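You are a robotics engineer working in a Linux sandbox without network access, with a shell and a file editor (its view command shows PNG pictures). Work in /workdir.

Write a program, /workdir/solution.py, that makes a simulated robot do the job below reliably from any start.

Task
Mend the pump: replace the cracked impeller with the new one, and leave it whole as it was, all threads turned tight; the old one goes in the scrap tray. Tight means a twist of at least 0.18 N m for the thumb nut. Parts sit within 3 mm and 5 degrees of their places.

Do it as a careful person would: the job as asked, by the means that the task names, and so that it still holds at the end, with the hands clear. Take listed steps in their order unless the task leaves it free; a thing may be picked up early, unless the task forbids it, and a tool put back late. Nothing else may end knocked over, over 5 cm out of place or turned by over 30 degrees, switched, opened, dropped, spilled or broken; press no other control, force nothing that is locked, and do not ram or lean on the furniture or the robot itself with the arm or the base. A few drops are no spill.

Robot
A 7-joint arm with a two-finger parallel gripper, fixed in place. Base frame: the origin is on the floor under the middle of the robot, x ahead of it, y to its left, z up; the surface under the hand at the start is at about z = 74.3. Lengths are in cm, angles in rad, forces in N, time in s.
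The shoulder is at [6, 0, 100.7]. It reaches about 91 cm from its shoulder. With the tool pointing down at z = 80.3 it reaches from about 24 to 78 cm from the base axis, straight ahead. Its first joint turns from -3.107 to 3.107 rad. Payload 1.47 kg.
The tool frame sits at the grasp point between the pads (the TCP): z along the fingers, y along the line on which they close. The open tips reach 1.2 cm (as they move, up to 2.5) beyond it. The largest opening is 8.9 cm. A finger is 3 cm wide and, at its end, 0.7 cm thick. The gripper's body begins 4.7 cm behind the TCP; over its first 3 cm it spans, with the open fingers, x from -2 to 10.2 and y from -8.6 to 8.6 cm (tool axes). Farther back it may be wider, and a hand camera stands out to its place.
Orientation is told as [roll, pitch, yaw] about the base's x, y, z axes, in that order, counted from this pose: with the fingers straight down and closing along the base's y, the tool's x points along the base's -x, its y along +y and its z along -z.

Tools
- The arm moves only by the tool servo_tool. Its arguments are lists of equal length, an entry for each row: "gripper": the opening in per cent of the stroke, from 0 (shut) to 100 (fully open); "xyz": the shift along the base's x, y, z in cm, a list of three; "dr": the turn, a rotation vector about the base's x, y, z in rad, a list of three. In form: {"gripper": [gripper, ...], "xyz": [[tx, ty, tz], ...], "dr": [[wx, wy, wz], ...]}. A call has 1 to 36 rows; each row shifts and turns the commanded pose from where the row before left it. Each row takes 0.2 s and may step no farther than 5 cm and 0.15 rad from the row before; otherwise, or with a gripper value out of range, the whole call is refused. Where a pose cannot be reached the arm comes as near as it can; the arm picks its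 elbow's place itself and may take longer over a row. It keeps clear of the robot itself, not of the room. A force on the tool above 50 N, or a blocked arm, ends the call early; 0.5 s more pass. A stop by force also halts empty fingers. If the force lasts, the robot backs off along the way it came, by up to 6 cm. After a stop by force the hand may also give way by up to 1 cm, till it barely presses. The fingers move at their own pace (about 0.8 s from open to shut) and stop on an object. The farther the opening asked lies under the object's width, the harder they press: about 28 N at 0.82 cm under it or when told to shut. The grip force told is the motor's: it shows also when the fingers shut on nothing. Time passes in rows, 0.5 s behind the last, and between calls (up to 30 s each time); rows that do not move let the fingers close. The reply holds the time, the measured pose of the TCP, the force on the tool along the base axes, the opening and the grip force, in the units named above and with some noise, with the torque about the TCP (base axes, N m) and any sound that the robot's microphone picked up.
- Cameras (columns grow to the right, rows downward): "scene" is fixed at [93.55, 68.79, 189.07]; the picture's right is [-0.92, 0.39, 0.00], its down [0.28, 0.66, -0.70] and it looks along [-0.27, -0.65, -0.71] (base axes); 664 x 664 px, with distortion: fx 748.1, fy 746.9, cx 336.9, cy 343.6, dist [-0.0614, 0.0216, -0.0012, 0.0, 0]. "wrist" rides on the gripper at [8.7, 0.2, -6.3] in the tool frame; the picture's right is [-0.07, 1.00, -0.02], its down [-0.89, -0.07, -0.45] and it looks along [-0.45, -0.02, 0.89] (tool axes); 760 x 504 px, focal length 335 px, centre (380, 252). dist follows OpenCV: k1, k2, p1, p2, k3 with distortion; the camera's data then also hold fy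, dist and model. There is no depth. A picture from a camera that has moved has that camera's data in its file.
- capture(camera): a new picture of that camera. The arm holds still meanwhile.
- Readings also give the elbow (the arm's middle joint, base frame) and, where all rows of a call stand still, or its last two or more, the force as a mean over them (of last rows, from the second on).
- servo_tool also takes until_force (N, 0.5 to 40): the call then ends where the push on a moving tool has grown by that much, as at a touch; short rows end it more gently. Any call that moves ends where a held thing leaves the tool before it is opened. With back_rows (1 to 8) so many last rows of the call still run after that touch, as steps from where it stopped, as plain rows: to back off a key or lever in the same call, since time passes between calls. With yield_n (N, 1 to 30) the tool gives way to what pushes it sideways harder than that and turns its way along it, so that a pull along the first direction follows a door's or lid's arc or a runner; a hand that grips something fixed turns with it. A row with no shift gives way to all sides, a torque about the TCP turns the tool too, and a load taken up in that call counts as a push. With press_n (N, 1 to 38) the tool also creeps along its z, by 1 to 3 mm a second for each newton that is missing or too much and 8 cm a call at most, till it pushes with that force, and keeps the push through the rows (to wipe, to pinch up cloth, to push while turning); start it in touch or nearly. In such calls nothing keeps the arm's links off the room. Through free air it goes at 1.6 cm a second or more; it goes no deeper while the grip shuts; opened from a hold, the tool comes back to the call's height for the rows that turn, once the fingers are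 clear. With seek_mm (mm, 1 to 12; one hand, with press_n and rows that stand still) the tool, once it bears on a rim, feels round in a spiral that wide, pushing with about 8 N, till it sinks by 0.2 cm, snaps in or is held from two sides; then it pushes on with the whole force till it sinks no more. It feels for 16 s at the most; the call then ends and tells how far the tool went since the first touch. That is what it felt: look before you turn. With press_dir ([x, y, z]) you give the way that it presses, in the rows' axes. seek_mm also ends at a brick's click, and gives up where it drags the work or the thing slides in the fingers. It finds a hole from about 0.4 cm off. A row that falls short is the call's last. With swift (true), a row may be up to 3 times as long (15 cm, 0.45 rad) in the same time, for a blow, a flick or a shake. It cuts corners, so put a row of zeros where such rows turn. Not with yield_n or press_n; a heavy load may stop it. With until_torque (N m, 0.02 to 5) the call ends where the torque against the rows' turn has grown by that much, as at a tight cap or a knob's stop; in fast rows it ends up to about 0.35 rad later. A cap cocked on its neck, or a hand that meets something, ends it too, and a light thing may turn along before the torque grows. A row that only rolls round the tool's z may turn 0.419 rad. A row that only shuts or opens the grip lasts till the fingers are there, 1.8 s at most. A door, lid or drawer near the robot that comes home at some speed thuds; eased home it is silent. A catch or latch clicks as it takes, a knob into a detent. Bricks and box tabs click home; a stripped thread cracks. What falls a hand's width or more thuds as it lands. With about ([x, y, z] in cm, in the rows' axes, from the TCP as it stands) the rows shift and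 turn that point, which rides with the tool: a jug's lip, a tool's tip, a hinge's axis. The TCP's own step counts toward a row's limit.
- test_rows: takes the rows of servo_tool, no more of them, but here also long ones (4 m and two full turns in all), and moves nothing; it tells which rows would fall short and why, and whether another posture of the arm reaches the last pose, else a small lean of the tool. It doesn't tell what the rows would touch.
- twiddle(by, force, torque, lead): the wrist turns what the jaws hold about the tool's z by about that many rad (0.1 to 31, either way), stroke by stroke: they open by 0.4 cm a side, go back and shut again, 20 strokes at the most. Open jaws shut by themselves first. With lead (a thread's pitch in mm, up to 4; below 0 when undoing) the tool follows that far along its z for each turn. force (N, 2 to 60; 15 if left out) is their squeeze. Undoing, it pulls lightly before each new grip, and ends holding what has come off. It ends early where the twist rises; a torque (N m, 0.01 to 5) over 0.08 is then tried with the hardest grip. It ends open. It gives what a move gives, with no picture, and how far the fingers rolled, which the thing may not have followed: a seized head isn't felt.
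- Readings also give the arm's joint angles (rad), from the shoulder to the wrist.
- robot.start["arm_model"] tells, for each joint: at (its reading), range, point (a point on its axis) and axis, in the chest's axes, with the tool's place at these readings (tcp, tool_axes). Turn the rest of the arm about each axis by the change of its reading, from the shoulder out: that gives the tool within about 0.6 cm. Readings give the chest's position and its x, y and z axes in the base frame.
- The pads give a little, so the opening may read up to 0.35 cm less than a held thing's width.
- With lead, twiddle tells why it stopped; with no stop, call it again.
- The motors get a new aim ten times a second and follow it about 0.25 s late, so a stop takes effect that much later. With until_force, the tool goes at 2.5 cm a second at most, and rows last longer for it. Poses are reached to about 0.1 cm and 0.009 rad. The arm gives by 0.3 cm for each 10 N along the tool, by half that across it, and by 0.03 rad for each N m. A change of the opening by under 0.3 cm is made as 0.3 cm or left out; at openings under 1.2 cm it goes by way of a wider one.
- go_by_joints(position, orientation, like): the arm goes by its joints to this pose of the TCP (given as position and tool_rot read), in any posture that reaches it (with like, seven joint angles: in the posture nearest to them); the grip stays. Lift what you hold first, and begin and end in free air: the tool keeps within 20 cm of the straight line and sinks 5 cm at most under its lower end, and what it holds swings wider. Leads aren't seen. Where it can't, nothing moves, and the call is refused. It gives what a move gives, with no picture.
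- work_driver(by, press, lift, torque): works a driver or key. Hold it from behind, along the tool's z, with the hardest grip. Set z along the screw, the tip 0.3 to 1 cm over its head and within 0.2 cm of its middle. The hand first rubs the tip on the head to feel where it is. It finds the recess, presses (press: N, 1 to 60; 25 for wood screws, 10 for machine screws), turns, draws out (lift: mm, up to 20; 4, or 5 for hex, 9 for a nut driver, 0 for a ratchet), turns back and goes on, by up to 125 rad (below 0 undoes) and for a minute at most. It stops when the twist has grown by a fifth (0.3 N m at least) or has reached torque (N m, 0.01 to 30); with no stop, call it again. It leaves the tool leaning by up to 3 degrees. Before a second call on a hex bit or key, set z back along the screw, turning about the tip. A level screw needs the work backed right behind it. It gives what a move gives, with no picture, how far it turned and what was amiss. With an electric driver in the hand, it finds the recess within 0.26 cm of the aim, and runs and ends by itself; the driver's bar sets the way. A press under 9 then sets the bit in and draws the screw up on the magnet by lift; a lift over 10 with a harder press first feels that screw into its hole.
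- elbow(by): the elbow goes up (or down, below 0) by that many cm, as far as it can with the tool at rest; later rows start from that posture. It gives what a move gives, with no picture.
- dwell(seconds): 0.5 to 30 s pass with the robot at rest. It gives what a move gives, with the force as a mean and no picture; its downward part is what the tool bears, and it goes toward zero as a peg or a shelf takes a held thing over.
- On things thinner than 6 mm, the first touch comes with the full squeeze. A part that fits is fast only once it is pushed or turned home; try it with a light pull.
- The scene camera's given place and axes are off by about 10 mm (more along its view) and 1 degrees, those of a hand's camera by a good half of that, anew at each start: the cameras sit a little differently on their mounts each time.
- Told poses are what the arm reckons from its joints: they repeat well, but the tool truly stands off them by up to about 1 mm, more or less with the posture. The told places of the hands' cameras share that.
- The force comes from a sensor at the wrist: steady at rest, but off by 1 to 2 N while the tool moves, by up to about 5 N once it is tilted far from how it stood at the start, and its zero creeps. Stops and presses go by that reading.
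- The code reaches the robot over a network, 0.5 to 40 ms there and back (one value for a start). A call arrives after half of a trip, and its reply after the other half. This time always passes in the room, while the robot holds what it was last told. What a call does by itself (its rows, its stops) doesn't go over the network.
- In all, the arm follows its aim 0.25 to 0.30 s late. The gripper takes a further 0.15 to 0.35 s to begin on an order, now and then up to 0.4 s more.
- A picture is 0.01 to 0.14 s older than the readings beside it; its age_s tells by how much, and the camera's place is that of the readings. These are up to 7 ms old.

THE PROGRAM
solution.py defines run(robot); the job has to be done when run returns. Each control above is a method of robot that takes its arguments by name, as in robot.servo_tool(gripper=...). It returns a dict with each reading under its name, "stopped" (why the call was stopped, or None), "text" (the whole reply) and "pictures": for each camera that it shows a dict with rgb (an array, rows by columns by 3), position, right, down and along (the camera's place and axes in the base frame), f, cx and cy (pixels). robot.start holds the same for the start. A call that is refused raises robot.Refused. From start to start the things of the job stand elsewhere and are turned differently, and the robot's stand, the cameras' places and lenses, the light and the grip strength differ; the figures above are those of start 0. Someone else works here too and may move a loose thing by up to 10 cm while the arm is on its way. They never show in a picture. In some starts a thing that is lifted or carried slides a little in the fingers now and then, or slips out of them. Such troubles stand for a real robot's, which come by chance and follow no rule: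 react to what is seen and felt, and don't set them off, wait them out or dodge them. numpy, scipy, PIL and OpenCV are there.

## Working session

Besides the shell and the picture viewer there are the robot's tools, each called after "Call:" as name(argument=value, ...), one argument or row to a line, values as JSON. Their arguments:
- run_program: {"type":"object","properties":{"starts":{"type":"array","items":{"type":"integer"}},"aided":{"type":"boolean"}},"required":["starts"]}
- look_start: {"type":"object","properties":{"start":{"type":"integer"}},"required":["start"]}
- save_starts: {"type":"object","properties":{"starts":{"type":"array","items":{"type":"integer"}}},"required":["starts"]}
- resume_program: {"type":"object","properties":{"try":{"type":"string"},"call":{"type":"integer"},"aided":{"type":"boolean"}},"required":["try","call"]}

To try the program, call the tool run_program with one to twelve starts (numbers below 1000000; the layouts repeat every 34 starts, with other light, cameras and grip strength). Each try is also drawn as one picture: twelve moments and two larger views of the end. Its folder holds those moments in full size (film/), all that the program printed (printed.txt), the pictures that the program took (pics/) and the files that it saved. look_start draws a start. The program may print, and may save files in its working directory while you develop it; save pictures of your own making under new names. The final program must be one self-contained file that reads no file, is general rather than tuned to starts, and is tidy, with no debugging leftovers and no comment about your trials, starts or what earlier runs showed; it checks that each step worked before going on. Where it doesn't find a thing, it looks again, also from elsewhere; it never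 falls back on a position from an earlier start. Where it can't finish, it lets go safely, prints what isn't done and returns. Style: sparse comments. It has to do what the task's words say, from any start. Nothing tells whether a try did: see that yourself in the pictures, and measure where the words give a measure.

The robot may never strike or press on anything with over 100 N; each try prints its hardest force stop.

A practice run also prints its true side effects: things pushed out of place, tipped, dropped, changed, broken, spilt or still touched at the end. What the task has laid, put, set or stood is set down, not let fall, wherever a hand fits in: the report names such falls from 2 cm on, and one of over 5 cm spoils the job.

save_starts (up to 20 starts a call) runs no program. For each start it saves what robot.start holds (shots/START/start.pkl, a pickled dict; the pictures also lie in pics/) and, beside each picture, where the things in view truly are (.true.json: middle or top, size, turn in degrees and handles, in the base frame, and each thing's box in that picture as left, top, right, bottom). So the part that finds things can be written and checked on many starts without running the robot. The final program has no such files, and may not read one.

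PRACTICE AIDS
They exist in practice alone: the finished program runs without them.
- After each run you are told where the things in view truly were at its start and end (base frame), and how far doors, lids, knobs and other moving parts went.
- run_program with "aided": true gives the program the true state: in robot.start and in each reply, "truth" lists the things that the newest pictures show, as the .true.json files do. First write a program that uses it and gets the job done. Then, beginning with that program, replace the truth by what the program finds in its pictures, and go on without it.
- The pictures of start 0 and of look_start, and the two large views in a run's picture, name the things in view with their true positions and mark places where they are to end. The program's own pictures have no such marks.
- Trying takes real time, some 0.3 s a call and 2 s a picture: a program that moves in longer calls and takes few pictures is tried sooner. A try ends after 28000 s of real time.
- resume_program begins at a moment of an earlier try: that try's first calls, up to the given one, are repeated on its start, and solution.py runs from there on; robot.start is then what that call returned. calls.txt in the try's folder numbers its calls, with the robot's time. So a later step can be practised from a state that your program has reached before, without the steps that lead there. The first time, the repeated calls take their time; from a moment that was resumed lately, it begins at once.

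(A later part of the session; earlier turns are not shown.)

Call:
run_program(
  starts=[1,4,10,11,13,16,24,25,26,30,2,19],
)

```text
start 1: the program ran to its end; ended at 41 s after 16 calls; force stops 0; side effects: none; picture: runs/012_start1/film.png
truly, at the start (base frame, cm): new impeller middle [22.3, -37.0, 74.9], turned -13.0 degrees; pump housing middle [49.6, -23.8, 87.1], turned -121.0 degrees; pump strainer middle [51.4, -24.9, 88.8], turned -121.0 degrees; thumb nut middle [54.6, -19.7, 88.8], turned -121.0 degrees; thumb nut middle [48.2, -30.1, 88.8], turned -121.0 degrees; sump scrap top [38.6, -42.0, 74.1], turned -27.0 degrees; scrap tray middle [38.6, -42.0, 75.0], turned -27.0 degrees
truly, at the end (base frame, cm): new impeller middle [22.3, -37.0, 74.9], turned -13.0 degrees; pump housing middle [49.6, -23.8, 87.1], turned -121.0 degrees; pump strainer middle [51.4, -24.9, 88.8], turned -121.0 degrees; thumb nut middle [54.6, -19.7, 88.8], turned -121.0 degrees; thumb nut middle [48.2, -30.1, 88.8], turned -121.0 degrees; sump scrap top [38.6, -42.0, 74.1], turned -27.0 degrees; leaflet middle [78.5, -20.7, 86.8], turned -113.0 degrees
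  #1 servo 8 [22.2, 12.14, -2.48]  t 17.9 p [50.96, -25.91, 106.35] r [0.0, 0.0, 0.117] F [0.0, 0.0, 0.1] T [-0.01, -0.01, -0.01] gap 8.9 0.2 q7 2.525 
  #2 capture
  #3 servo 4 [0.8, 0.14, -9.14]  t 22.3 p [51.66, -25.83, 97.13] r [0.0, -0.002, 0.126] F [0.0, -0.3, 0.2] T [0.03, -0.01, 0.0] gap 8.9 0.2 q7 2.532 
  #4 capture
  #5 servo 10 [0.1, 0.06, 0.08]  t 24.9 p [51.82, -25.73, 97.2] r [-0.002, -0.001, 1.429] F [-0.1, 0.0, -0.1] T [0.0, -0.02, -0.01] gap 8.9 0.0 q7 1.251 
  #6 capture
  #7 servo 10 [-0.06, -0.04, 0.01]  t 27.6 p [51.72, -25.78, 97.23] r [0.002, 0.005, 2.628] F [0.2, -0.2, 0.1] T [0.02, 0.01, -0.02] gap 8.9 0.1 q7 0.063 
  #8 capture
  #9 servo 11 [0.04, 0.01, -0.02]  t 30.4 p [51.73, -25.8, 97.19] r [0.0, 0.0, -2.349] F [-0.3, -0.2, 0.0] T [0.02, -0.04, 0.01] gap 8.9 0.1 q7 -1.211 
  #10 capture
  #11 servo 10 [0.03, 0.03, 0.02]  t 33.1 p [51.73, -25.81, 97.27] r [0.004, 0.0, -1.056] F [-0.1, -0.4, 0.3] T [0.04, -0.02, 0.01] gap 8.9 0.1 q7 -2.475 
  #12 capture
  #13 servo 22 [-16.65, -11.23, 12.74]  t 38.1 p [35.06, -36.95, 110.09] r [-0.005, 0.0, 2.233] F [0.1, -0.1, 0.1] T [0.01, 0.01, -0.01] gap 8.9 0.1 q7 -0.005 
  #14 capture
  #15 servo 10 [17.69, 31.28, -0.08]  t 40.9 p [52.86, -5.58, 109.99] r [0.0, 0.0, 3.023] F [-0.1, -0.2, 0.0] T [0.03, -0.01, 0.0] gap 8.9 0.1 q7 -0.012 
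  #16 capture
<[51.76, -25.77, 74.01] yaw -121.1 tilt 0.0 s 0.940>

start 4: the program ran to its end; ended at 104 s after 26 calls; force stops 0; side effects: none; picture: runs/012_start4/film.png
truly, at the start (base frame, cm): new impeller middle [22.7, -49.1, 76.2], turned 107.0 degrees; pump housing middle [35.0, -55.7, 88.4], turned -148.0 degrees; pump strainer middle [36.2, -57.5, 90.1], turned -148.0 degrees; thumb nut middle [41.4, -54.4, 90.0], turned -148.0 degrees; thumb nut middle [31.0, -60.7, 90.0], turned -148.0 degrees; sump scrap top [24.4, -75.5, 75.4], turned -158.0 degrees
truly, at the end (base frame, cm): new impeller middle [22.7, -49.1, 76.2], turned 107.0 degrees; pump housing middle [35.0, -55.7, 88.4], turned -148.0 degrees; pump strainer middle [36.2, -57.5, 90.1], turned -148.0 degrees; thumb nut middle [41.4, -54.4, 90.0], turned -148.0 degrees; thumb nut middle [31.0, -60.7, 90.0], turned -148.0 degrees; sump scrap top [24.4, -75.5, 75.4], turned -158.0 degrees; leaflet middle [67.7, -64.9, 87.7], turned -132.0 degrees
  #1 servo 10 [-1.56, -30.73, -9.18]  t 14.6 p [35.58, -57.97, 106.28] r [-0.026, -0.03, -0.458] F [0.0, -0.3, -0.4] T [0.03, 0.0, 0.0] gap 8.89 0.0 q7 2.419 
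  #2 capture
  #3 servo 2 [0.47, 0.04, 0.02]  t 45.6 p [36.06, -58.01, 106.28] r [-0.026, -0.031, -0.446] F [-0.2, -0.1, -0.4] T [0.01, -0.04, 0.0] gap 8.89 0.1 q7 2.419 
  #4 capture
  #5 servo 9 [6.66, 27.07, 8.02]  t 50.2 p [42.64, -30.97, 114.33] r [0.002, -0.004, -0.164] F [-0.1, -0.5, -0.4] T [0.1, -0.01, 0.0] gap 8.89 0.0 q7 2.595 
  #6 capture
  #7 servo 9 [-7.2, -26.89, -8.03]  t 63.2 p [35.51, -57.87, 106.31] r [-0.014, -0.021, -0.457] F [0.0, 0.0, -0.3] T [0.01, 0.01, 0.0] gap 8.89 0.0 q7 2.421 
  #8 capture
  #9 servo 8 [-21.34, 10.55, 7.99]  t 67.8 p [14.09, -47.28, 114.3] r [-0.002, 0.0, -0.859] F [-0.2, -0.4, -0.3] T [0.07, -0.02, 0.0] gap 8.89 0.1 q7 2.581 
  #10 capture
  #11 servo 8 [21.63, -9.57, -8.0]  t 81.5 p [35.76, -56.84, 106.29] r [0.002, -0.003, -0.447] F [0.1, -0.5, -0.3] T [0.08, 0.03, 0.0] gap 8.89 0.1 q7 2.409 
  #12 capture
  #13 servo 4 [-0.24, -0.57, -8.4]  t 85.4 p [35.5, -57.45, 97.87] r [-0.005, -0.002, -0.457] F [0.0, -0.3, -0.4] T [0.06, -0.01, -0.01] gap 8.89 0.1 q7 2.402 
  #14 capture
  #15 servo 11 [0.02, 0.04, 0.02]  t 88.2 p [35.5, -57.43, 97.87] r [0.0, 0.007, 0.848] F [0.0, -0.5, -0.1] T [0.09, 0.01, 0.0] gap 8.89 0.0 q7 1.155 
  #16 capture
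  #17 servo 10 [0.02, 0.02, 0.02]  t 90.8 p [35.51, -57.43, 97.92] r [0.002, -0.002, 2.051] F [-0.2, -0.5, -0.2] T [0.09, -0.03, -0.01] gap 8.89 0.0 q7 0.003 
  #18 capture
  #19 servo 10 [0.01, 0.02, -0.03]  t 93.4 p [35.52, -57.47, 97.92] r [0.0, -0.005, -2.941] F [-0.2, -0.7, -0.2] T [0.12, -0.04, 0.0] gap 8.89 0.1 q7 -1.216 
  #20 capture
  #21 servo 11 [0.0, 0.06, -0.03]  t 96.2 p [35.52, -57.32, 97.89] r [0.002, 0.0, -1.637] F [0.0, -0.7, -0.2] T [0.11, 0.0, -0.01] gap 8.89 0.1 q7 -2.449 
  #22 capture
  #23 servo 22 [-20.12, -0.32, 11.99]  t 101.2 p [15.32, -57.72, 109.94] r [-0.004, 0.005, 1.731] F [0.1, -0.4, 0.0] T [0.07, 0.03, 0.0] gap 8.89 0.0 q7 0.005 
  #24 capture
  #25 servo 11 [32.1, 16.54, -0.06]  t 104.1 p [47.46, -41.17, 109.76] r [0.002, -0.004, 2.356] F [0.0, -0.4, -0.1] T [0.06, 0.01, 0.0] gap 8.89 0.1 q7 0.058 
  #26 capture
<[35.52, -57.41, 73.88] yaw -148.6 tilt 0.0 s 0.987>

start 10: the program ran to its end; ended at 40 s after 16 calls; force stops 0; side effects: none; picture: runs/012_start10/film.png
truly, at the start (base frame, cm): new impeller middle [34.9, -29.7, 75.7], turned 65.0 degrees; pump housing middle [50.1, -31.4, 88.1], turned -135.0 degrees; pump strainer middle [51.7, -33.0, 89.9], turned -135.0 degrees; thumb nut middle [56.1, -28.6, 89.8], turned -135.0 degrees; thumb nut middle [47.3, -37.4, 89.8], turned -135.0 degrees; sump scrap top [31.0, -41.6, 74.8], turned -144.0 degrees; scrap tray middle [31.0, -41.6, 75.7], turned -144.0 degrees
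truly, at the end (base frame, cm): new impeller middle [34.9, -29.7, 75.7], turned 65.0 degrees; pump housing middle [50.1, -31.4, 88.1], turned -135.0 degrees; pump strainer middle [51.7, -33.0, 89.9], turned -135.0 degrees; thumb nut middle [56.1, -28.6, 89.8], turned -135.0 degrees; thumb nut middle [47.3, -37.4, 89.8], turned -135.0 degrees; sump scrap top [31.0, -41.6, 74.8], turned -144.0 degrees; leaflet middle [86.4, -21.9, 87.0], turned -139.0 degrees
  #1 servo 11 [36.42, 15.95, -3.5]  t 17.3 p [52.02, -32.97, 106.3] r [0.0, -0.002, 0.021] F [-0.2, 0.1, 0.0] T [-0.01, -0.03, 0.0] gap 8.88 0.1 q7 2.566 
  #2 capture
  #3 servo 4 [0.64, -0.17, -8.44]  t 21.6 p [52.62, -33.1, 97.79] r [0.0, -0.002, 0.021] F [0.0, 0.1, -0.2] T [-0.01, 0.0, 0.0] gap 8.88 0.0 q7 2.573 
  #4 capture
  #5 servo 11 [0.04, -0.04, 0.07]  t 24.3 p [52.63, -33.14, 97.92] r [0.002, 0.003, 1.326] F [0.0, 0.2, 0.1] T [-0.04, -0.01, 0.01] gap 8.88 0.1 q7 1.316 
  #6 capture
  #7 servo 10 [0.03, -0.0, -0.06]  t 26.9 p [52.67, -33.08, 97.84] r [0.0, 0.005, 2.525] F [0.0, 0.3, 0.0] T [-0.05, -0.01, 0.01] gap 8.88 0.0 q7 0.164 
  #8 capture
  #9 servo 10 [-0.01, -0.06, 0.02]  t 29.5 p [52.59, -33.22, 97.88] r [-0.002, -0.003, -2.461] F [0.0, 0.0, -0.2] T [0.01, 0.0, 0.0] gap 8.88 0.1 q7 -1.051 
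  #10 capture
  #11 servo 11 [0.07, 0.08, -0.02]  t 32.2 p [52.74, -33.1, 97.87] r [0.004, -0.003, -1.16] F [-0.2, 0.1, -0.1] T [-0.02, -0.03, 0.01] gap 8.88 0.2 q7 -2.255 
  #12 capture
  #13 servo 22 [-17.84, -9.51, 11.98]  t 37.2 p [34.85, -42.59, 109.87] r [-0.007, 0.004, 2.167] F [0.2, 0.5, -0.1] T [-0.06, 0.03, 0.01] gap 8.88 0.1 q7 0.07 
  #14 capture
  #15 servo 11 [20.89, 29.33, -0.02]  t 40.2 p [55.83, -13.26, 109.79] r [0.003, -0.003, 2.878] F [-0.1, -0.2, -0.2] T [0.03, -0.02, 0.0] gap 8.88 0.0 q7 0.162 
  #16 capture
<[52.66, -33.14, 73.85] yaw -134.5 tilt 0.0 s 0.987>

start 11: the program ran to its end; ended at 56 s after 16 calls; force stops 0; side effects: none; picture: runs/012_start11/film.png
truly, at the start (base frame, cm): new impeller middle [39.0, -45.3, 74.7], turned 134.0 degrees; pump housing middle [53.6, -39.1, 86.7], turned -127.0 degrees; pump strainer middle [55.3, -40.3, 88.4], turned -127.0 degrees; thumb nut middle [58.9, -35.5, 88.3], turned -127.0 degrees; thumb nut middle [51.7, -45.1, 88.3], turned -127.0 degrees; sump scrap top [43.2, -61.0, 73.9], turned -125.0 degrees
truly, at the end (base frame, cm): new impeller middle [39.0, -45.3, 74.7], turned 134.0 degrees; pump housing middle [53.6, -39.1, 86.7], turned -127.0 degrees; pump strainer middle [55.3, -40.3, 88.4], turned -127.0 degrees; thumb nut middle [58.9, -35.5, 88.3], turned -127.0 degrees; thumb nut middle [51.7, -45.1, 88.3], turned -127.0 degrees; sump scrap top [43.2, -61.0, 73.9], turned -125.0 degrees; leaflet middle [84.4, -32.8, 86.1], turned -115.0 degrees
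  #1 servo 13 [44.4, -1.59, -8.46]  t 33.3 p [56.13, -39.16, 106.24] r [-0.002, 0.002, -0.017] F [0.1, 0.0, 0.3] T [0.0, 0.01, 0.0] gap 8.88 0.0 q7 2.583 
  #2 capture
  #3 servo 4 [-1.16, -1.1, -9.0]  t 37.5 p [54.9, -40.29, 97.19] r [0.002, 0.002, -0.054] F [-0.2, 0.2, 0.2] T [-0.03, -0.03, 0.0] gap 8.88 0.2 q7 2.62 
  #4 capture
  #5 servo 11 [0.07, 0.03, 0.05]  t 40.3 p [54.99, -40.24, 97.23] r [0.002, -0.002, 1.255] F [-0.1, -0.1, 0.3] T [0.01, -0.02, 0.01] gap 8.88 0.1 q7 1.375 
  #6 capture
  #7 servo 10 [-0.02, -0.02, 0.01]  t 42.9 p [55.01, -40.22, 97.21] r [-0.002, -0.004, 2.454] F [0.0, 0.2, 0.1] T [-0.02, 0.0, 0.0] gap 8.88 0.2 q7 0.237 
  #8 capture
  #9 servo 10 [-0.04, -0.04, 0.03]  t 45.5 p [54.98, -40.21, 97.21] r [0.0, 0.0, -2.529] F [-0.1, 0.3, -0.2] T [-0.04, -0.01, 0.0] gap 8.88 0.0 q7 -0.984 
  #10 capture
  #11 servo 10 [-0.01, -0.05, 0.03]  t 48.1 p [55.07, -40.34, 97.22] r [0.0, 0.0, -1.232] F [-0.1, 0.1, 0.0] T [-0.01, 0.0, 0.0] gap 8.88 0.1 q7 -2.229 
  #12 capture
  #13 servo 22 [-18.48, -8.11, 12.77]  t 53.1 p [36.57, -48.51, 110.02] r [0.002, 0.004, 2.137] F [0.0, 0.1, 0.0] T [-0.02, 0.0, 0.0] gap 8.88 0.0 q7 0.178 
  #14 capture
  #15 servo 11 [22.88, 27.87, -0.03]  t 56.0 p [59.43, -20.58, 110.04] r [0.001, -0.003, 2.764] F [-0.1, -0.1, 0.0] T [0.02, -0.02, -0.01] gap 8.88 0.0 q7 0.25 
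  #16 capture
<[54.97, -40.26, 73.99] yaw -126.3 tilt 0.0 s 0.943>

start 13: the program crashed; ended at 88 s after 12 calls; force stops 0; side effects: none; picture: runs/012_start13/film.png
truly, at the start (base frame, cm): new impeller middle [21.0, -47.9, 76.3], turned -78.0 degrees; pump housing middle [45.0, -38.8, 90.1], turned -138.0 degrees; pump strainer middle [46.7, -40.6, 92.1], turned -138.0 degrees; thumb nut middle [51.8, -36.0, 92.0], turned -138.0 degrees; thumb nut middle [41.5, -45.3, 92.0], turned -138.0 degrees; sump scrap top [36.1, -52.9, 76.1], turned 106.0 degrees; scrap tray middle [36.1, -52.9, 76.9], turned 106.0 degrees
truly, at the end (base frame, cm): new impeller middle [21.0, -47.9, 76.3], turned -78.0 degrees; pump housing middle [45.0, -38.8, 90.1], turned -138.0 degrees; pump strainer middle [46.7, -40.6, 92.1], turned -138.0 degrees; thumb nut middle [51.8, -36.0, 92.0], turned -138.0 degrees; thumb nut middle [41.5, -45.3, 92.0], turned -138.0 degrees; sump scrap top [36.1, -52.9, 76.1], turned 106.0 degrees
  #1 servo 9 [30.18, 2.24, -6.82]  t 32.3 p [47.76, -42.55, 106.31] r [0.003, 0.003, -0.152] F [0.1, 0.0, 0.0] T [0.0, 0.03, 0.0] gap 8.88 0.1 q7 2.55 
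  #2 capture
  #3 servo 5 [-5.05, 11.61, 7.99]  t 36.6 p [42.64, -30.91, 114.25] r [0.0, -0.002, -0.161] F [0.3, -0.3, -0.2] T [0.06, 0.04, 0.01] gap 8.88 0.0 q7 2.608 
  #4 capture
  #5 servo 10 [-28.48, -16.41, 0.05]  t 49.1 p [14.26, -47.31, 114.37] r [0.0, -0.002, -0.857] F [0.2, -0.3, -0.2] T [0.04, 0.04, 0.0] gap 8.88 0.0 q7 2.594 
  #6 capture
  #7 servo 17 [39.74, 47.29, -0.07]  t 63.2 p [53.94, 0.04, 114.43] r [-0.003, 0.005, 0.541] F [-0.1, -0.6, -0.2] T [0.09, -0.01, 0.0] gap 8.88 0.0 q7 2.63 
  #8 capture
  #9 servo 10 [-11.23, 30.86, -0.13]  t 75.6 p [42.67, 30.96, 114.34] r [-0.001, -0.002, 1.241] F [0.2, -0.6, 0.0] T [0.09, 0.03, 0.0] gap 8.88 0.1 q7 2.646 
  #10 capture
  #11 servo 10 [-28.51, 16.32, -0.04]  t 88.1 p [14.18, 47.21, 114.34] r [0.002, -0.005, 1.946] F [0.2, -0.1, 0.0] T [0.02, 0.03, 0.01] gap 8.88 0.1 q7 2.723 
  #12 capture
Traceback (most recent call last):
  File "solution.py", line 773, in run
    views=job.survey(); print(job.pump)
  File "solution.py", line 743, in survey
    views = [self.find_pump()]
             ~~~~~~~~~~~~~~^^
  File "solution.py", line 739, in find_pump
    raise Trouble("the pump is not to be seen")
<run_path>.Trouble: the pump is not to be seen

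start 16: the program ran to its end; ended at 41 s after 16 calls; force stops 0; side effects: none; picture: runs/012_start16/film.png
truly, at the start (base frame, cm): new impeller middle [48.2, -30.5, 75.8], turned -129.0 degrees; pump housing middle [62.3, -25.1, 89.4], turned -122.0 degrees; pump strainer middle [64.3, -26.4, 91.3], turned -122.0 degrees; thumb nut middle [67.9, -20.6, 91.2], turned -122.0 degrees; thumb nut middle [60.7, -32.1, 91.2], turned -122.0 degrees; sump scrap top [61.4, -49.9, 74.8], turned 129.0 degrees
truly, at the end (base frame, cm): new impeller middle [48.2, -30.5, 75.8], turned -129.0 degrees; pump housing middle [62.3, -25.1, 89.4], turned -122.0 degrees; pump strainer middle [64.3, -26.4, 91.3], turned -122.0 degrees; thumb nut middle [67.9, -20.6, 91.2], turned -122.0 degrees; thumb nut middle [60.7, -32.1, 91.2], turned -122.0 degrees; leaflet middle [94.2, -14.3, 87.3], turned -123.0 degrees
  #1 servo 14 [45.85, 12.29, -8.3]  t 18.5 p [64.38, -26.55, 106.3] r [0.002, 0.0, 0.215] F [-0.4, 0.1, 0.2] T [-0.02, -0.05, -0.01] gap 8.88 0.1 q7 2.587 
  #2 capture
  #3 servo 3 [-0.19, -0.21, -6.7]  t 22.8 p [64.09, -26.8, 99.59] r [-0.004, 0.0, 0.206] F [0.0, 0.0, 0.0] T [-0.01, 0.01, 0.01] gap 8.88 0.1 q7 2.609 
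  #4 capture
  #5 servo 11 [0.1, 0.04, 0.01]  t 25.6 p [64.24, -26.73, 99.58] r [0.003, 0.0, 1.509] F [0.1, 0.2, -0.1] T [-0.04, 0.02, 0.0] gap 8.88 0.1 q7 1.384 
  #6 capture
  #7 servo 10 [-0.05, -0.03, 0.02]  t 28.2 p [64.13, -26.77, 99.6] r [0.0, 0.0, 2.712] F [-0.3, 0.0, 0.0] T [-0.01, -0.06, 0.0] gap 8.88 0.0 q7 0.237 
  #8 capture
  #9 servo 10 [0.06, 0.01, -0.0]  t 30.8 p [64.24, -26.75, 99.58] r [0.002, 0.002, -2.269] F [-0.3, 0.0, 0.3] T [-0.01, -0.03, 0.01] gap 8.88 0.2 q7 -1.007 
  #10 capture
  #11 servo 10 [-0.05, -0.01, 0.02]  t 33.4 p [64.15, -26.72, 99.59] r [-0.002, -0.004, -0.977] F [-0.4, 0.0, 0.2] T [-0.01, -0.06, -0.01] gap 8.88 0.0 q7 -2.248 
  #12 capture
  #13 servo 22 [-15.67, -12.63, 10.83]  t 38.4 p [48.41, -39.42, 110.49] r [-0.003, 0.003, 2.395] F [-0.1, 0.0, 0.0] T [-0.01, -0.01, 0.0] gap 8.88 0.1 q7 0.185 
  #14 capture
  #15 servo 11 [15.13, 32.77, -0.07]  t 41.3 p [63.45, -6.57, 110.38] r [0.004, -0.005, 3.021] F [-0.3, 0.1, 0.1] T [-0.02, -0.04, 0.0] gap 8.88 0.1 q7 0.246 
  #16 capture
<[64.19, -26.76, 74.42] yaw -121.7 tilt 0.0 s 1.055>

start 24: the program ran to its end; ended at 43 s after 16 calls; force stops 0; side effects: none; picture: runs/012_start24/film.png
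truly, at the start (base frame, cm): new impeller middle [15.5, -53.5, 74.3], turned 76.0 degrees; pump housing middle [44.4, -52.4, 86.1], turned -148.0 degrees; pump strainer middle [45.5, -54.2, 87.8], turned -148.0 degrees; thumb nut middle [50.6, -51.0, 87.8], turned -148.0 degrees; thumb nut middle [40.5, -57.4, 87.8], turned -148.0 degrees; sump scrap top [29.6, -65.7, 73.4], turned -115.0 degrees
truly, at the end (base frame, cm): new impeller middle [15.5, -53.5, 74.3], turned 76.0 degrees; pump housing middle [44.4, -52.4, 86.1], turned -148.0 degrees; pump strainer middle [45.5, -54.2, 87.8], turned -148.0 degrees; thumb nut middle [50.6, -51.0, 87.8], turned -148.0 degrees; thumb nut middle [40.5, -57.4, 87.8], turned -148.0 degrees; leaflet middle [77.6, -57.8, 86.3], turned -155.0 degrees
  #1 servo 15 [51.97, -15.07, -11.18]  t 21.1 p [45.76, -53.73, 106.23] r [-0.061, -0.078, -0.292] F [0.1, 0.3, 0.2] T [-0.04, 0.02, -0.02] gap 8.88 0.0 q7 2.594 
  #2 capture
  #3 servo 4 [-0.15, -1.1, -9.02]  t 25.1 p [45.61, -54.84, 97.21] r [0.005, -0.002, -0.302] F [0.2, 0.1, -0.1] T [-0.01, 0.01, 0.01] gap 8.88 0.1 q7 2.602 
  #4 capture
  #5 servo 10 [-0.0, 0.01, -0.0]  t 27.6 p [45.69, -54.84, 97.23] r [0.0, -0.003, 0.998] F [-0.1, 0.1, -0.1] T [-0.01, -0.03, -0.01] gap 8.88 0.1 q7 1.337 
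  #6 capture
  #7 servo 10 [-0.08, 0.01, -0.02]  t 30.2 p [45.51, -54.91, 97.21] r [-0.005, 0.005, 2.197] F [0.4, 0.4, -0.2] T [-0.06, 0.06, 0.01] gap 8.88 0.0 q7 0.183 
  #8 capture
  #9 servo 11 [0.1, 0.08, -0.0]  t 32.9 p [45.62, -54.8, 97.26] r [0.002, 0.0, -2.789] F [0.2, 0.2, -0.1] T [-0.01, 0.03, -0.02] gap 8.88 0.1 q7 -1.073 
  #10 capture
  #11 servo 10 [-0.01, -0.03, -0.05]  t 35.5 p [45.63, -54.8, 97.15] r [-0.003, -0.005, -1.485] F [0.3, -0.1, -0.3] T [0.01, 0.05, 0.0] gap 8.88 0.0 q7 -2.34 
  #12 capture
  #13 servo 22 [-19.88, -3.27, 12.85]  t 40.4 p [25.63, -58.12, 109.95] r [0.003, 0.005, 1.899] F [0.2, 0.2, 0.0] T [-0.03, 0.04, 0.0] gap 8.88 0.2 q7 0.164 
  #14 capture
  #15 servo 11 [29.3, 21.13, 0.05]  t 43.2 p [54.96, -36.97, 110.02] r [0.0, -0.004, 2.496] F [0.3, 0.0, -0.3] T [0.0, 0.04, -0.01] gap 8.88 0.0 q7 0.187 
  #16 capture
<[45.61, -54.83, 74.0] yaw -146.7 tilt 0.0 s 0.940>

start 25: the program crashed; ended at 99 s after 16 calls; force stops 0; side effects: none; picture: runs/012_start25/film.png
truly, at the start (base frame, cm): new impeller middle [43.5, -49.8, 74.4], turned -6.0 degrees; pump housing middle [57.0, -31.9, 86.2], turned -128.0 degrees; pump strainer middle [58.6, -33.2, 87.9], turned -128.0 degrees; thumb nut middle [62.2, -28.5, 87.8], turned -128.0 degrees; thumb nut middle [55.0, -37.9, 87.8], turned -128.0 degrees; sump scrap top [54.9, -58.9, 73.6], turned -114.0 degrees
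truly, at the end (base frame, cm): new impeller middle [43.5, -49.8, 74.4], turned -6.0 degrees; pump housing middle [57.0, -31.9, 86.2], turned -128.0 degrees; pump strainer middle [58.6, -33.2, 87.9], turned -128.0 degrees; thumb nut middle [62.2, -28.5, 87.8], turned -128.0 degrees; thumb nut middle [55.0, -37.9, 87.8], turned -128.0 degrees; sump scrap top [54.9, -58.9, 73.6], turned -114.0 degrees
  #1 servo 13 [45.07, 0.14, -1.12]  t 33.3 p [58.88, -33.42, 106.38] r [0.001, 0.0, 0.071] F [-0.2, -0.1, 0.4] T [0.02, -0.02, 0.0] gap 8.88 0.2 q7 2.613 
  #2 capture
  #3 servo 6 [-16.2, 2.5, 7.92]  t 37.4 p [42.58, -30.93, 114.29] r [-0.004, 0.001, -0.152] F [0.1, 0.1, 0.3] T [-0.01, 0.01, 0.0] gap 8.88 0.1 q7 2.604 
  #4 capture
  #5 servo 6 [14.75, -2.53, -7.99]  t 49.3 p [57.41, -33.46, 106.2] r [0.003, 0.002, 0.059] F [0.1, -0.2, 0.5] T [0.03, 0.02, 0.01] gap 8.88 0.1 q7 2.615 
  #6 capture
  #7 servo 13 [-43.28, -13.84, 8.1]  t 54.8 p [14.0, -47.33, 114.32] r [0.005, -0.005, -0.857] F [-0.1, 0.3, 0.4] T [-0.03, -0.01, 0.01] gap 8.88 0.1 q7 2.59 
  #8 capture
  #9 servo 13 [42.9, 13.99, -8.02]  t 68.9 p [56.95, -33.23, 106.28] r [-0.004, 0.003, 0.064] F [-0.1, -0.2, 0.4] T [0.02, -0.01, 0.01] gap 8.88 0.0 q7 2.616 
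  #10 capture
  #11 servo 10 [-2.98, 33.23, 8.02]  t 74.0 p [53.97, 0.01, 114.22] r [-0.002, 0.0, 0.545] F [-0.1, 0.0, 0.3] T [0.01, -0.01, 0.01] gap 8.88 0.1 q7 2.62 
  #12 capture
  #13 servo 10 [-11.29, 30.91, 0.08]  t 86.3 p [42.69, 30.82, 114.33] r [0.0, 0.0, 1.238] F [-0.2, -0.1, 0.1] T [0.02, -0.02, 0.0] gap 8.88 0.1 q7 2.658 
  #14 capture
  #15 servo 10 [-28.56, 16.48, -0.03]  t 99.0 p [14.14, 47.35, 114.33] r [0.003, -0.003, 1.941] F [0.1, 0.1, 0.2] T [0.01, 0.03, 0.01] gap 8.88 0.0 q7 2.454 
  #16 capture
Traceback (most recent call last):
  File "solution.py", line 773, in run
    views=job.survey(); print(job.pump)
  File "solution.py", line 743, in survey
    views = [self.find_pump()]
             ~~~~~~~~~~~~~~^^
  File "solution.py", line 739, in find_pump
    raise Trouble("the pump is not to be seen")
<run_path>.Trouble: the pump is not to be seen

start 26: the program ran to its end; ended at 38 s after 16 calls; force stops 0; side effects: none; picture: runs/012_start26/film.png
truly, at the start (base frame, cm): new impeller middle [50.4, -13.5, 75.9], turned 51.0 degrees; pump housing middle [57.7, -25.0, 88.8], turned -132.0 degrees; pump strainer middle [59.4, -26.5, 90.7], turned -132.0 degrees; thumb nut middle [63.7, -21.7, 90.6], turned -132.0 degrees; thumb nut middle [55.1, -31.4, 90.6], turned -132.0 degrees; sump scrap top [46.6, -40.0, 75.0], turned -98.0 degrees
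truly, at the end (base frame, cm): new impeller middle [50.4, -13.5, 75.9], turned 51.0 degrees; pump housing middle [57.7, -25.0, 88.8], turned -132.0 degrees; pump strainer middle [59.4, -26.5, 90.7], turned -132.0 degrees; thumb nut middle [63.7, -21.7, 90.6], turned -132.0 degrees; thumb nut middle [55.1, -31.4, 90.6], turned -132.0 degrees; sump scrap top [46.6, -40.0, 75.0], turned -98.0 degrees
  #1 servo 7 [20.46, -4.96, -10.44]  t 15.9 p [58.91, -26.34, 106.36] r [-0.002, -0.003, 0.175] F [0.0, 0.2, 0.3] T [-0.03, 0.0, -0.01] gap 8.87 0.1 q7 2.532 
  #2 capture
  #3 servo 3 [0.26, -0.1, -7.72]  t 20.1 p [59.08, -26.47, 98.57] r [0.002, 0.003, 0.181] F [0.0, 0.1, 0.0] T [-0.01, -0.01, 0.0] gap 8.87 0.0 q7 2.524 
  #4 capture
  #5 servo 10 [0.09, 0.03, 0.07]  t 22.7 p [59.26, -26.49, 98.69] r [0.002, 0.0, 1.482] F [0.0, 0.0, 0.3] T [0.0, -0.01, 0.0] gap 8.87 0.0 q7 1.279 
  #6 capture
  #7 servo 10 [-0.09, 0.05, -0.05]  t 25.3 p [59.18, -26.38, 98.6] r [0.002, 0.0, 2.679] F [0.1, 0.1, -0.3] T [-0.02, 0.02, -0.01] gap 8.87 0.0 q7 0.138 
  #8 capture
  #9 servo 10 [-0.01, -0.06, 0.04]  t 27.9 p [59.13, -26.43, 98.62] r [-0.003, -0.002, -2.297] F [0.1, 0.3, 0.5] T [-0.04, 0.01, -0.01] gap 8.87 0.1 q7 -1.103 
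  #10 capture
  #11 servo 10 [0.04, -0.01, 0.02]  t 30.5 p [59.16, -26.49, 98.64] r [0.0, 0.0, -1.002] F [-0.1, 0.1, 0.0] T [-0.02, -0.02, -0.01] gap 8.87 0.0 q7 -2.321 
  #12 capture
  #13 servo 22 [-16.06, -12.06, 11.74]  t 35.5 p [43.12, -38.47, 110.41] r [0.0, 0.002, 2.33] F [-0.2, 0.1, 0.0] T [-0.02, -0.03, -0.01] gap 8.87 0.0 q7 0.077 
  #14 capture
  #15 servo 10 [16.01, 32.16, -0.03]  t 38.3 p [59.23, -6.25, 110.35] r [0.0, -0.002, 3.023] F [-0.3, 0.3, 0.3] T [-0.04, -0.05, -0.01] gap 8.87 0.0 q7 0.141 
  #16 capture
<[59.17, -26.44, 74.38] yaw -131.4 tilt 0.0 s 1.002>

start 30: the program crashed; ended at 92 s after 14 calls; force stops 0; side effects: none; picture: runs/012_start30/film.png
truly, at the start (base frame, cm): new impeller middle [33.5, -35.3, 74.3], turned -27.0 degrees; pump housing middle [57.7, -34.5, 86.2], turned -133.0 degrees; pump strainer middle [59.2, -35.9, 87.8], turned -133.0 degrees; thumb nut middle [63.3, -31.5, 87.8], turned -133.0 degrees; thumb nut middle [55.1, -40.3, 87.8], turned -133.0 degrees; sump scrap top [41.6, -47.3, 73.4], turned 90.0 degrees
truly, at the end (base frame, cm): new impeller middle [33.5, -35.3, 74.3], turned -27.0 degrees; pump housing middle [57.7, -34.5, 86.2], turned -133.0 degrees; pump strainer middle [59.2, -35.9, 87.8], turned -133.0 degrees; thumb nut middle [63.3, -31.5, 87.8], turned -133.0 degrees; thumb nut middle [55.1, -40.3, 87.8], turned -133.0 degrees; sump scrap top [41.6, -47.3, 73.4], turned 90.0 degrees
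  #1 servo 14 [48.73, 2.85, -5.92]  t 33.4 p [59.65, -31.44, 106.17] r [0.002, 0.003, 0.108] F [0.3, 0.6, -0.4] T [-0.1, 0.03, 0.0] gap 8.88 0.1 q7 2.627 
  #2 capture
  #3 servo 6 [-16.93, 0.52, 8.13]  t 37.4 p [42.66, -30.98, 114.38] r [-0.006, 0.0, -0.155] F [0.0, 0.1, 0.0] T [-0.02, 0.0, 0.01] gap 8.88 0.0 q7 2.611 
  #4 capture
  #5 servo 6 [15.68, -5.07, -8.08]  t 48.6 p [58.41, -36.0, 106.31] r [0.0, -0.003, 0.036] F [0.2, 0.3, 0.1] T [-0.05, 0.03, -0.02] gap 8.88 0.1 q7 2.611 
  #6 capture
  #7 servo 13 [-44.24, -11.3, 7.99]  t 54.0 p [14.02, -47.27, 114.31] r [0.0, 0.0, -0.857] F [-0.1, 0.2, 0.2] T [-0.02, -0.02, 0.01] gap 8.88 0.1 q7 2.597 
  #8 capture
  #9 servo 17 [39.99, 47.27, -0.01]  t 68.5 p [54.08, -0.03, 114.29] r [0.004, 0.0, 0.537] F [0.1, 0.2, 0.1] T [-0.03, 0.02, -0.01] gap 8.88 0.0 q7 2.648 
  #10 capture
  #11 servo 10 [-11.36, 30.95, 0.01]  t 80.3 p [42.69, 30.91, 114.29] r [-0.001, -0.002, 1.248] F [0.1, -0.1, 0.4] T [0.01, 0.03, 0.0] gap 8.88 0.0 q7 2.705 
  #12 capture
  #13 servo 10 [-28.52, 16.39, 0.01]  t 92.4 p [14.16, 47.23, 114.3] r [0.002, 0.003, 1.942] F [0.2, 0.2, 0.1] T [-0.04, 0.04, 0.01] gap 8.88 0.1 q7 2.367 
  #14 capture
Traceback (most recent call last):
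  File "solution.py", line 773, in run
    views=job.survey(); print(job.pump)
  File "solution.py", line 743, in survey
    views = [self.find_pump()]
             ~~~~~~~~~~~~~~^^
  File "solution.py", line 739, in find_pump
    raise Trouble("the pump is not to be seen")
<run_path>.Trouble: the pump is not to be seen

start 2: the program ran to its end; ended at 41 s after 16 calls; force stops 0; side effects: none; picture: runs/012_start2/film.png
truly, at the start (base frame, cm): new impeller middle [12.0, -47.8, 75.7], turned 136.0 degrees; pump housing middle [37.1, -45.2, 88.0], turned -142.0 degrees; pump strainer middle [38.4, -46.9, 89.8], turned -142.0 degrees; thumb nut middle [43.3, -43.1, 89.7], turned -142.0 degrees; thumb nut middle [33.5, -50.7, 89.7], turned -142.0 degrees; sump scrap top [17.4, -62.4, 74.9], turned -128.0 degrees; scrap tray middle [17.4, -62.4, 75.7], turned -128.0 degrees
truly, at the end (base frame, cm): new impeller middle [12.0, -47.8, 75.7], turned 136.0 degrees; pump housing middle [37.1, -45.2, 88.0], turned -142.0 degrees; pump strainer middle [38.4, -46.9, 89.8], turned -142.0 degrees; thumb nut middle [43.3, -43.1, 89.7], turned -142.0 degrees; thumb nut middle [33.5, -50.7, 89.7], turned -142.0 degrees; sump scrap top [17.4, -62.4, 74.9], turned -128.0 degrees; leaflet middle [69.4, -46.0, 86.8], turned -133.0 degrees
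  #1 servo 6 [14.97, -5.58, -4.99]  t 18.2 p [37.87, -47.06, 106.36] r [0.002, -0.002, -0.335] F [-0.4, -0.2, 0.4] T [0.02, -0.07, -0.01] gap 8.87 0.0 q7 2.508 
  #2 capture
  #3 servo 4 [0.12, 0.14, -8.57]  t 22.5 p [37.92, -46.98, 97.67] r [-0.004, 0.002, -0.334] F [-0.2, 0.5, 0.0] T [-0.06, -0.03, 0.0] gap 8.87 0.2 q7 2.51 
  #4 capture
  #5 servo 11 [0.07, 0.06, 0.12]  t 25.2 p [38.06, -46.88, 97.87] r [0.0, -0.002, 0.977] F [0.0, 0.3, 0.1] T [-0.06, 0.0, 0.01] gap 8.87 0.0 q7 1.237 
  #6 capture
  #7 servo 10 [-0.07, -0.04, -0.08]  t 27.8 p [37.98, -46.85, 97.68] r [0.002, 0.0, 2.166] F [-0.3, 0.5, 0.3] T [-0.08, -0.07, -0.01] gap 8.87 0.1 q7 0.087 
  #8 capture
  #9 servo 11 [0.01, -0.07, 0.11]  t 30.6 p [37.99, -46.96, 97.88] r [0.002, 0.002, -2.814] F [-0.2, 0.5, 0.3] T [-0.08, -0.05, -0.02] gap 8.87 0.0 q7 -1.175 
  #10 capture
  #11 servo 10 [0.0, 0.04, -0.09]  t 33.1 p [37.99, -46.91, 97.75] r [-0.001, 0.0, -1.513] F [0.2, 0.3, 0.2] T [-0.04, 0.01, -0.01] gap 8.87 0.0 q7 -2.414 
  #12 capture
  #13 servo 22 [-19.94, -2.71, 12.07]  t 38.1 p [18.04, -49.72, 109.78] r [-0.003, 0.002, 1.808] F [0.1, 0.0, 0.1] T [0.0, 0.01, -0.01] gap 8.87 0.0 q7 0.019 
  #14 capture
  #15 servo 11 [29.76, 20.38, 0.04]  t 41.0 p [47.87, -29.22, 109.69] r [0.004, -0.005, 2.527] F [0.0, 0.3, 0.2] T [-0.05, -0.01, 0.0] gap 8.87 0.1 q7 0.058 
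  #16 capture
<[37.99, -46.92, 73.82] yaw -142.2 tilt 0.0 s 0.984>

start 19: the program ran to its end; ended at 44 s after 16 calls; force stops 0; side effects: none; picture: runs/012_start19/film.png
truly, at the start (base frame, cm): new impeller middle [30.7, -38.9, 74.5], turned 128.0 degrees; pump housing middle [41.9, -41.2, 87.4], turned -137.0 degrees; pump strainer middle [43.4, -42.8, 89.2], turned -137.0 degrees; thumb nut middle [48.2, -38.4, 89.2], turned -137.0 degrees; thumb nut middle [38.6, -47.2, 89.2], turned -137.0 degrees; sump scrap top [32.1, -62.4, 73.5], turned -53.0 degrees
truly, at the end (base frame, cm): new impeller middle [30.7, -38.9, 74.5], turned 128.0 degrees; pump housing middle [41.9, -41.2, 87.4], turned -137.0 degrees; pump strainer middle [43.4, -42.8, 89.2], turned -137.0 degrees; thumb nut middle [48.2, -38.4, 89.2], turned -137.0 degrees; thumb nut middle [38.6, -47.2, 89.2], turned -137.0 degrees; sump scrap top [32.1, -62.4, 73.5], turned -53.0 degrees; leaflet middle [71.6, -47.7, 86.1], turned -125.0 degrees
  #1 servo 12 [41.41, -5.9, -7.12]  t 20.7 p [42.06, -44.23, 106.22] r [0.004, 0.002, -0.243] F [-0.2, -0.5, 0.0] T [0.07, -0.03, 0.0] gap 8.9 0.1 q7 2.599 
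  #2 capture
  #3 servo 3 [0.46, 0.57, -7.53]  t 24.9 p [42.48, -43.63, 98.7] r [-0.007, -0.002, -0.232] F [0.1, -0.4, 0.3] T [0.07, 0.0, 0.02] gap 8.9 0.2 q7 2.608 
  #4 capture
  #5 servo 11 [0.04, -0.03, -0.01]  t 27.8 p [42.55, -43.67, 98.78] r [0.002, -0.002, 1.066] F [0.0, -0.2, 0.2] T [0.05, -0.01, 0.01] gap 8.9 0.1 q7 1.363 
  #6 capture
  #7 servo 10 [-0.03, 0.01, -0.09]  t 30.4 p [42.51, -43.6, 98.65] r [0.003, -0.002, 2.271] F [0.2, -0.3, 0.0] T [0.06, 0.03, 0.0] gap 8.9 0.0 q7 0.216 
  #8 capture
  #9 servo 10 [0.01, -0.06, 0.04]  t 33.0 p [42.44, -43.74, 98.68] r [0.0, 0.003, -2.718] F [0.0, -0.4, 0.2] T [0.08, -0.01, 0.01] gap 8.9 0.1 q7 -0.986 
  #10 capture
  #11 servo 11 [0.08, 0.08, 0.01]  t 35.8 p [42.62, -43.67, 98.66] r [0.002, 0.002, -1.419] F [0.0, -0.1, 0.3] T [0.02, 0.0, 0.02] gap 8.9 0.1 q7 -2.168 
  #12 capture
  #13 servo 22 [-19.68, -4.63, 11.74]  t 40.8 p [22.86, -48.28, 110.45] r [-0.007, 0.0, 1.909] F [-0.1, -0.4, 0.2] T [0.07, 0.0, 0.0] gap 8.9 0.1 q7 0.105 
  #14 capture
  #15 servo 11 [27.69, 23.08, -0.05]  t 43.8 p [50.57, -25.12, 110.37] r [0.004, -0.005, 2.621] F [0.2, 0.3, 0.1] T [-0.04, 0.04, 0.01] gap 8.9 0.1 q7 0.206 
  #16 capture
<[42.52, -43.66, 74.4] yaw -137.7 tilt 0.0 s 1.003>
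```

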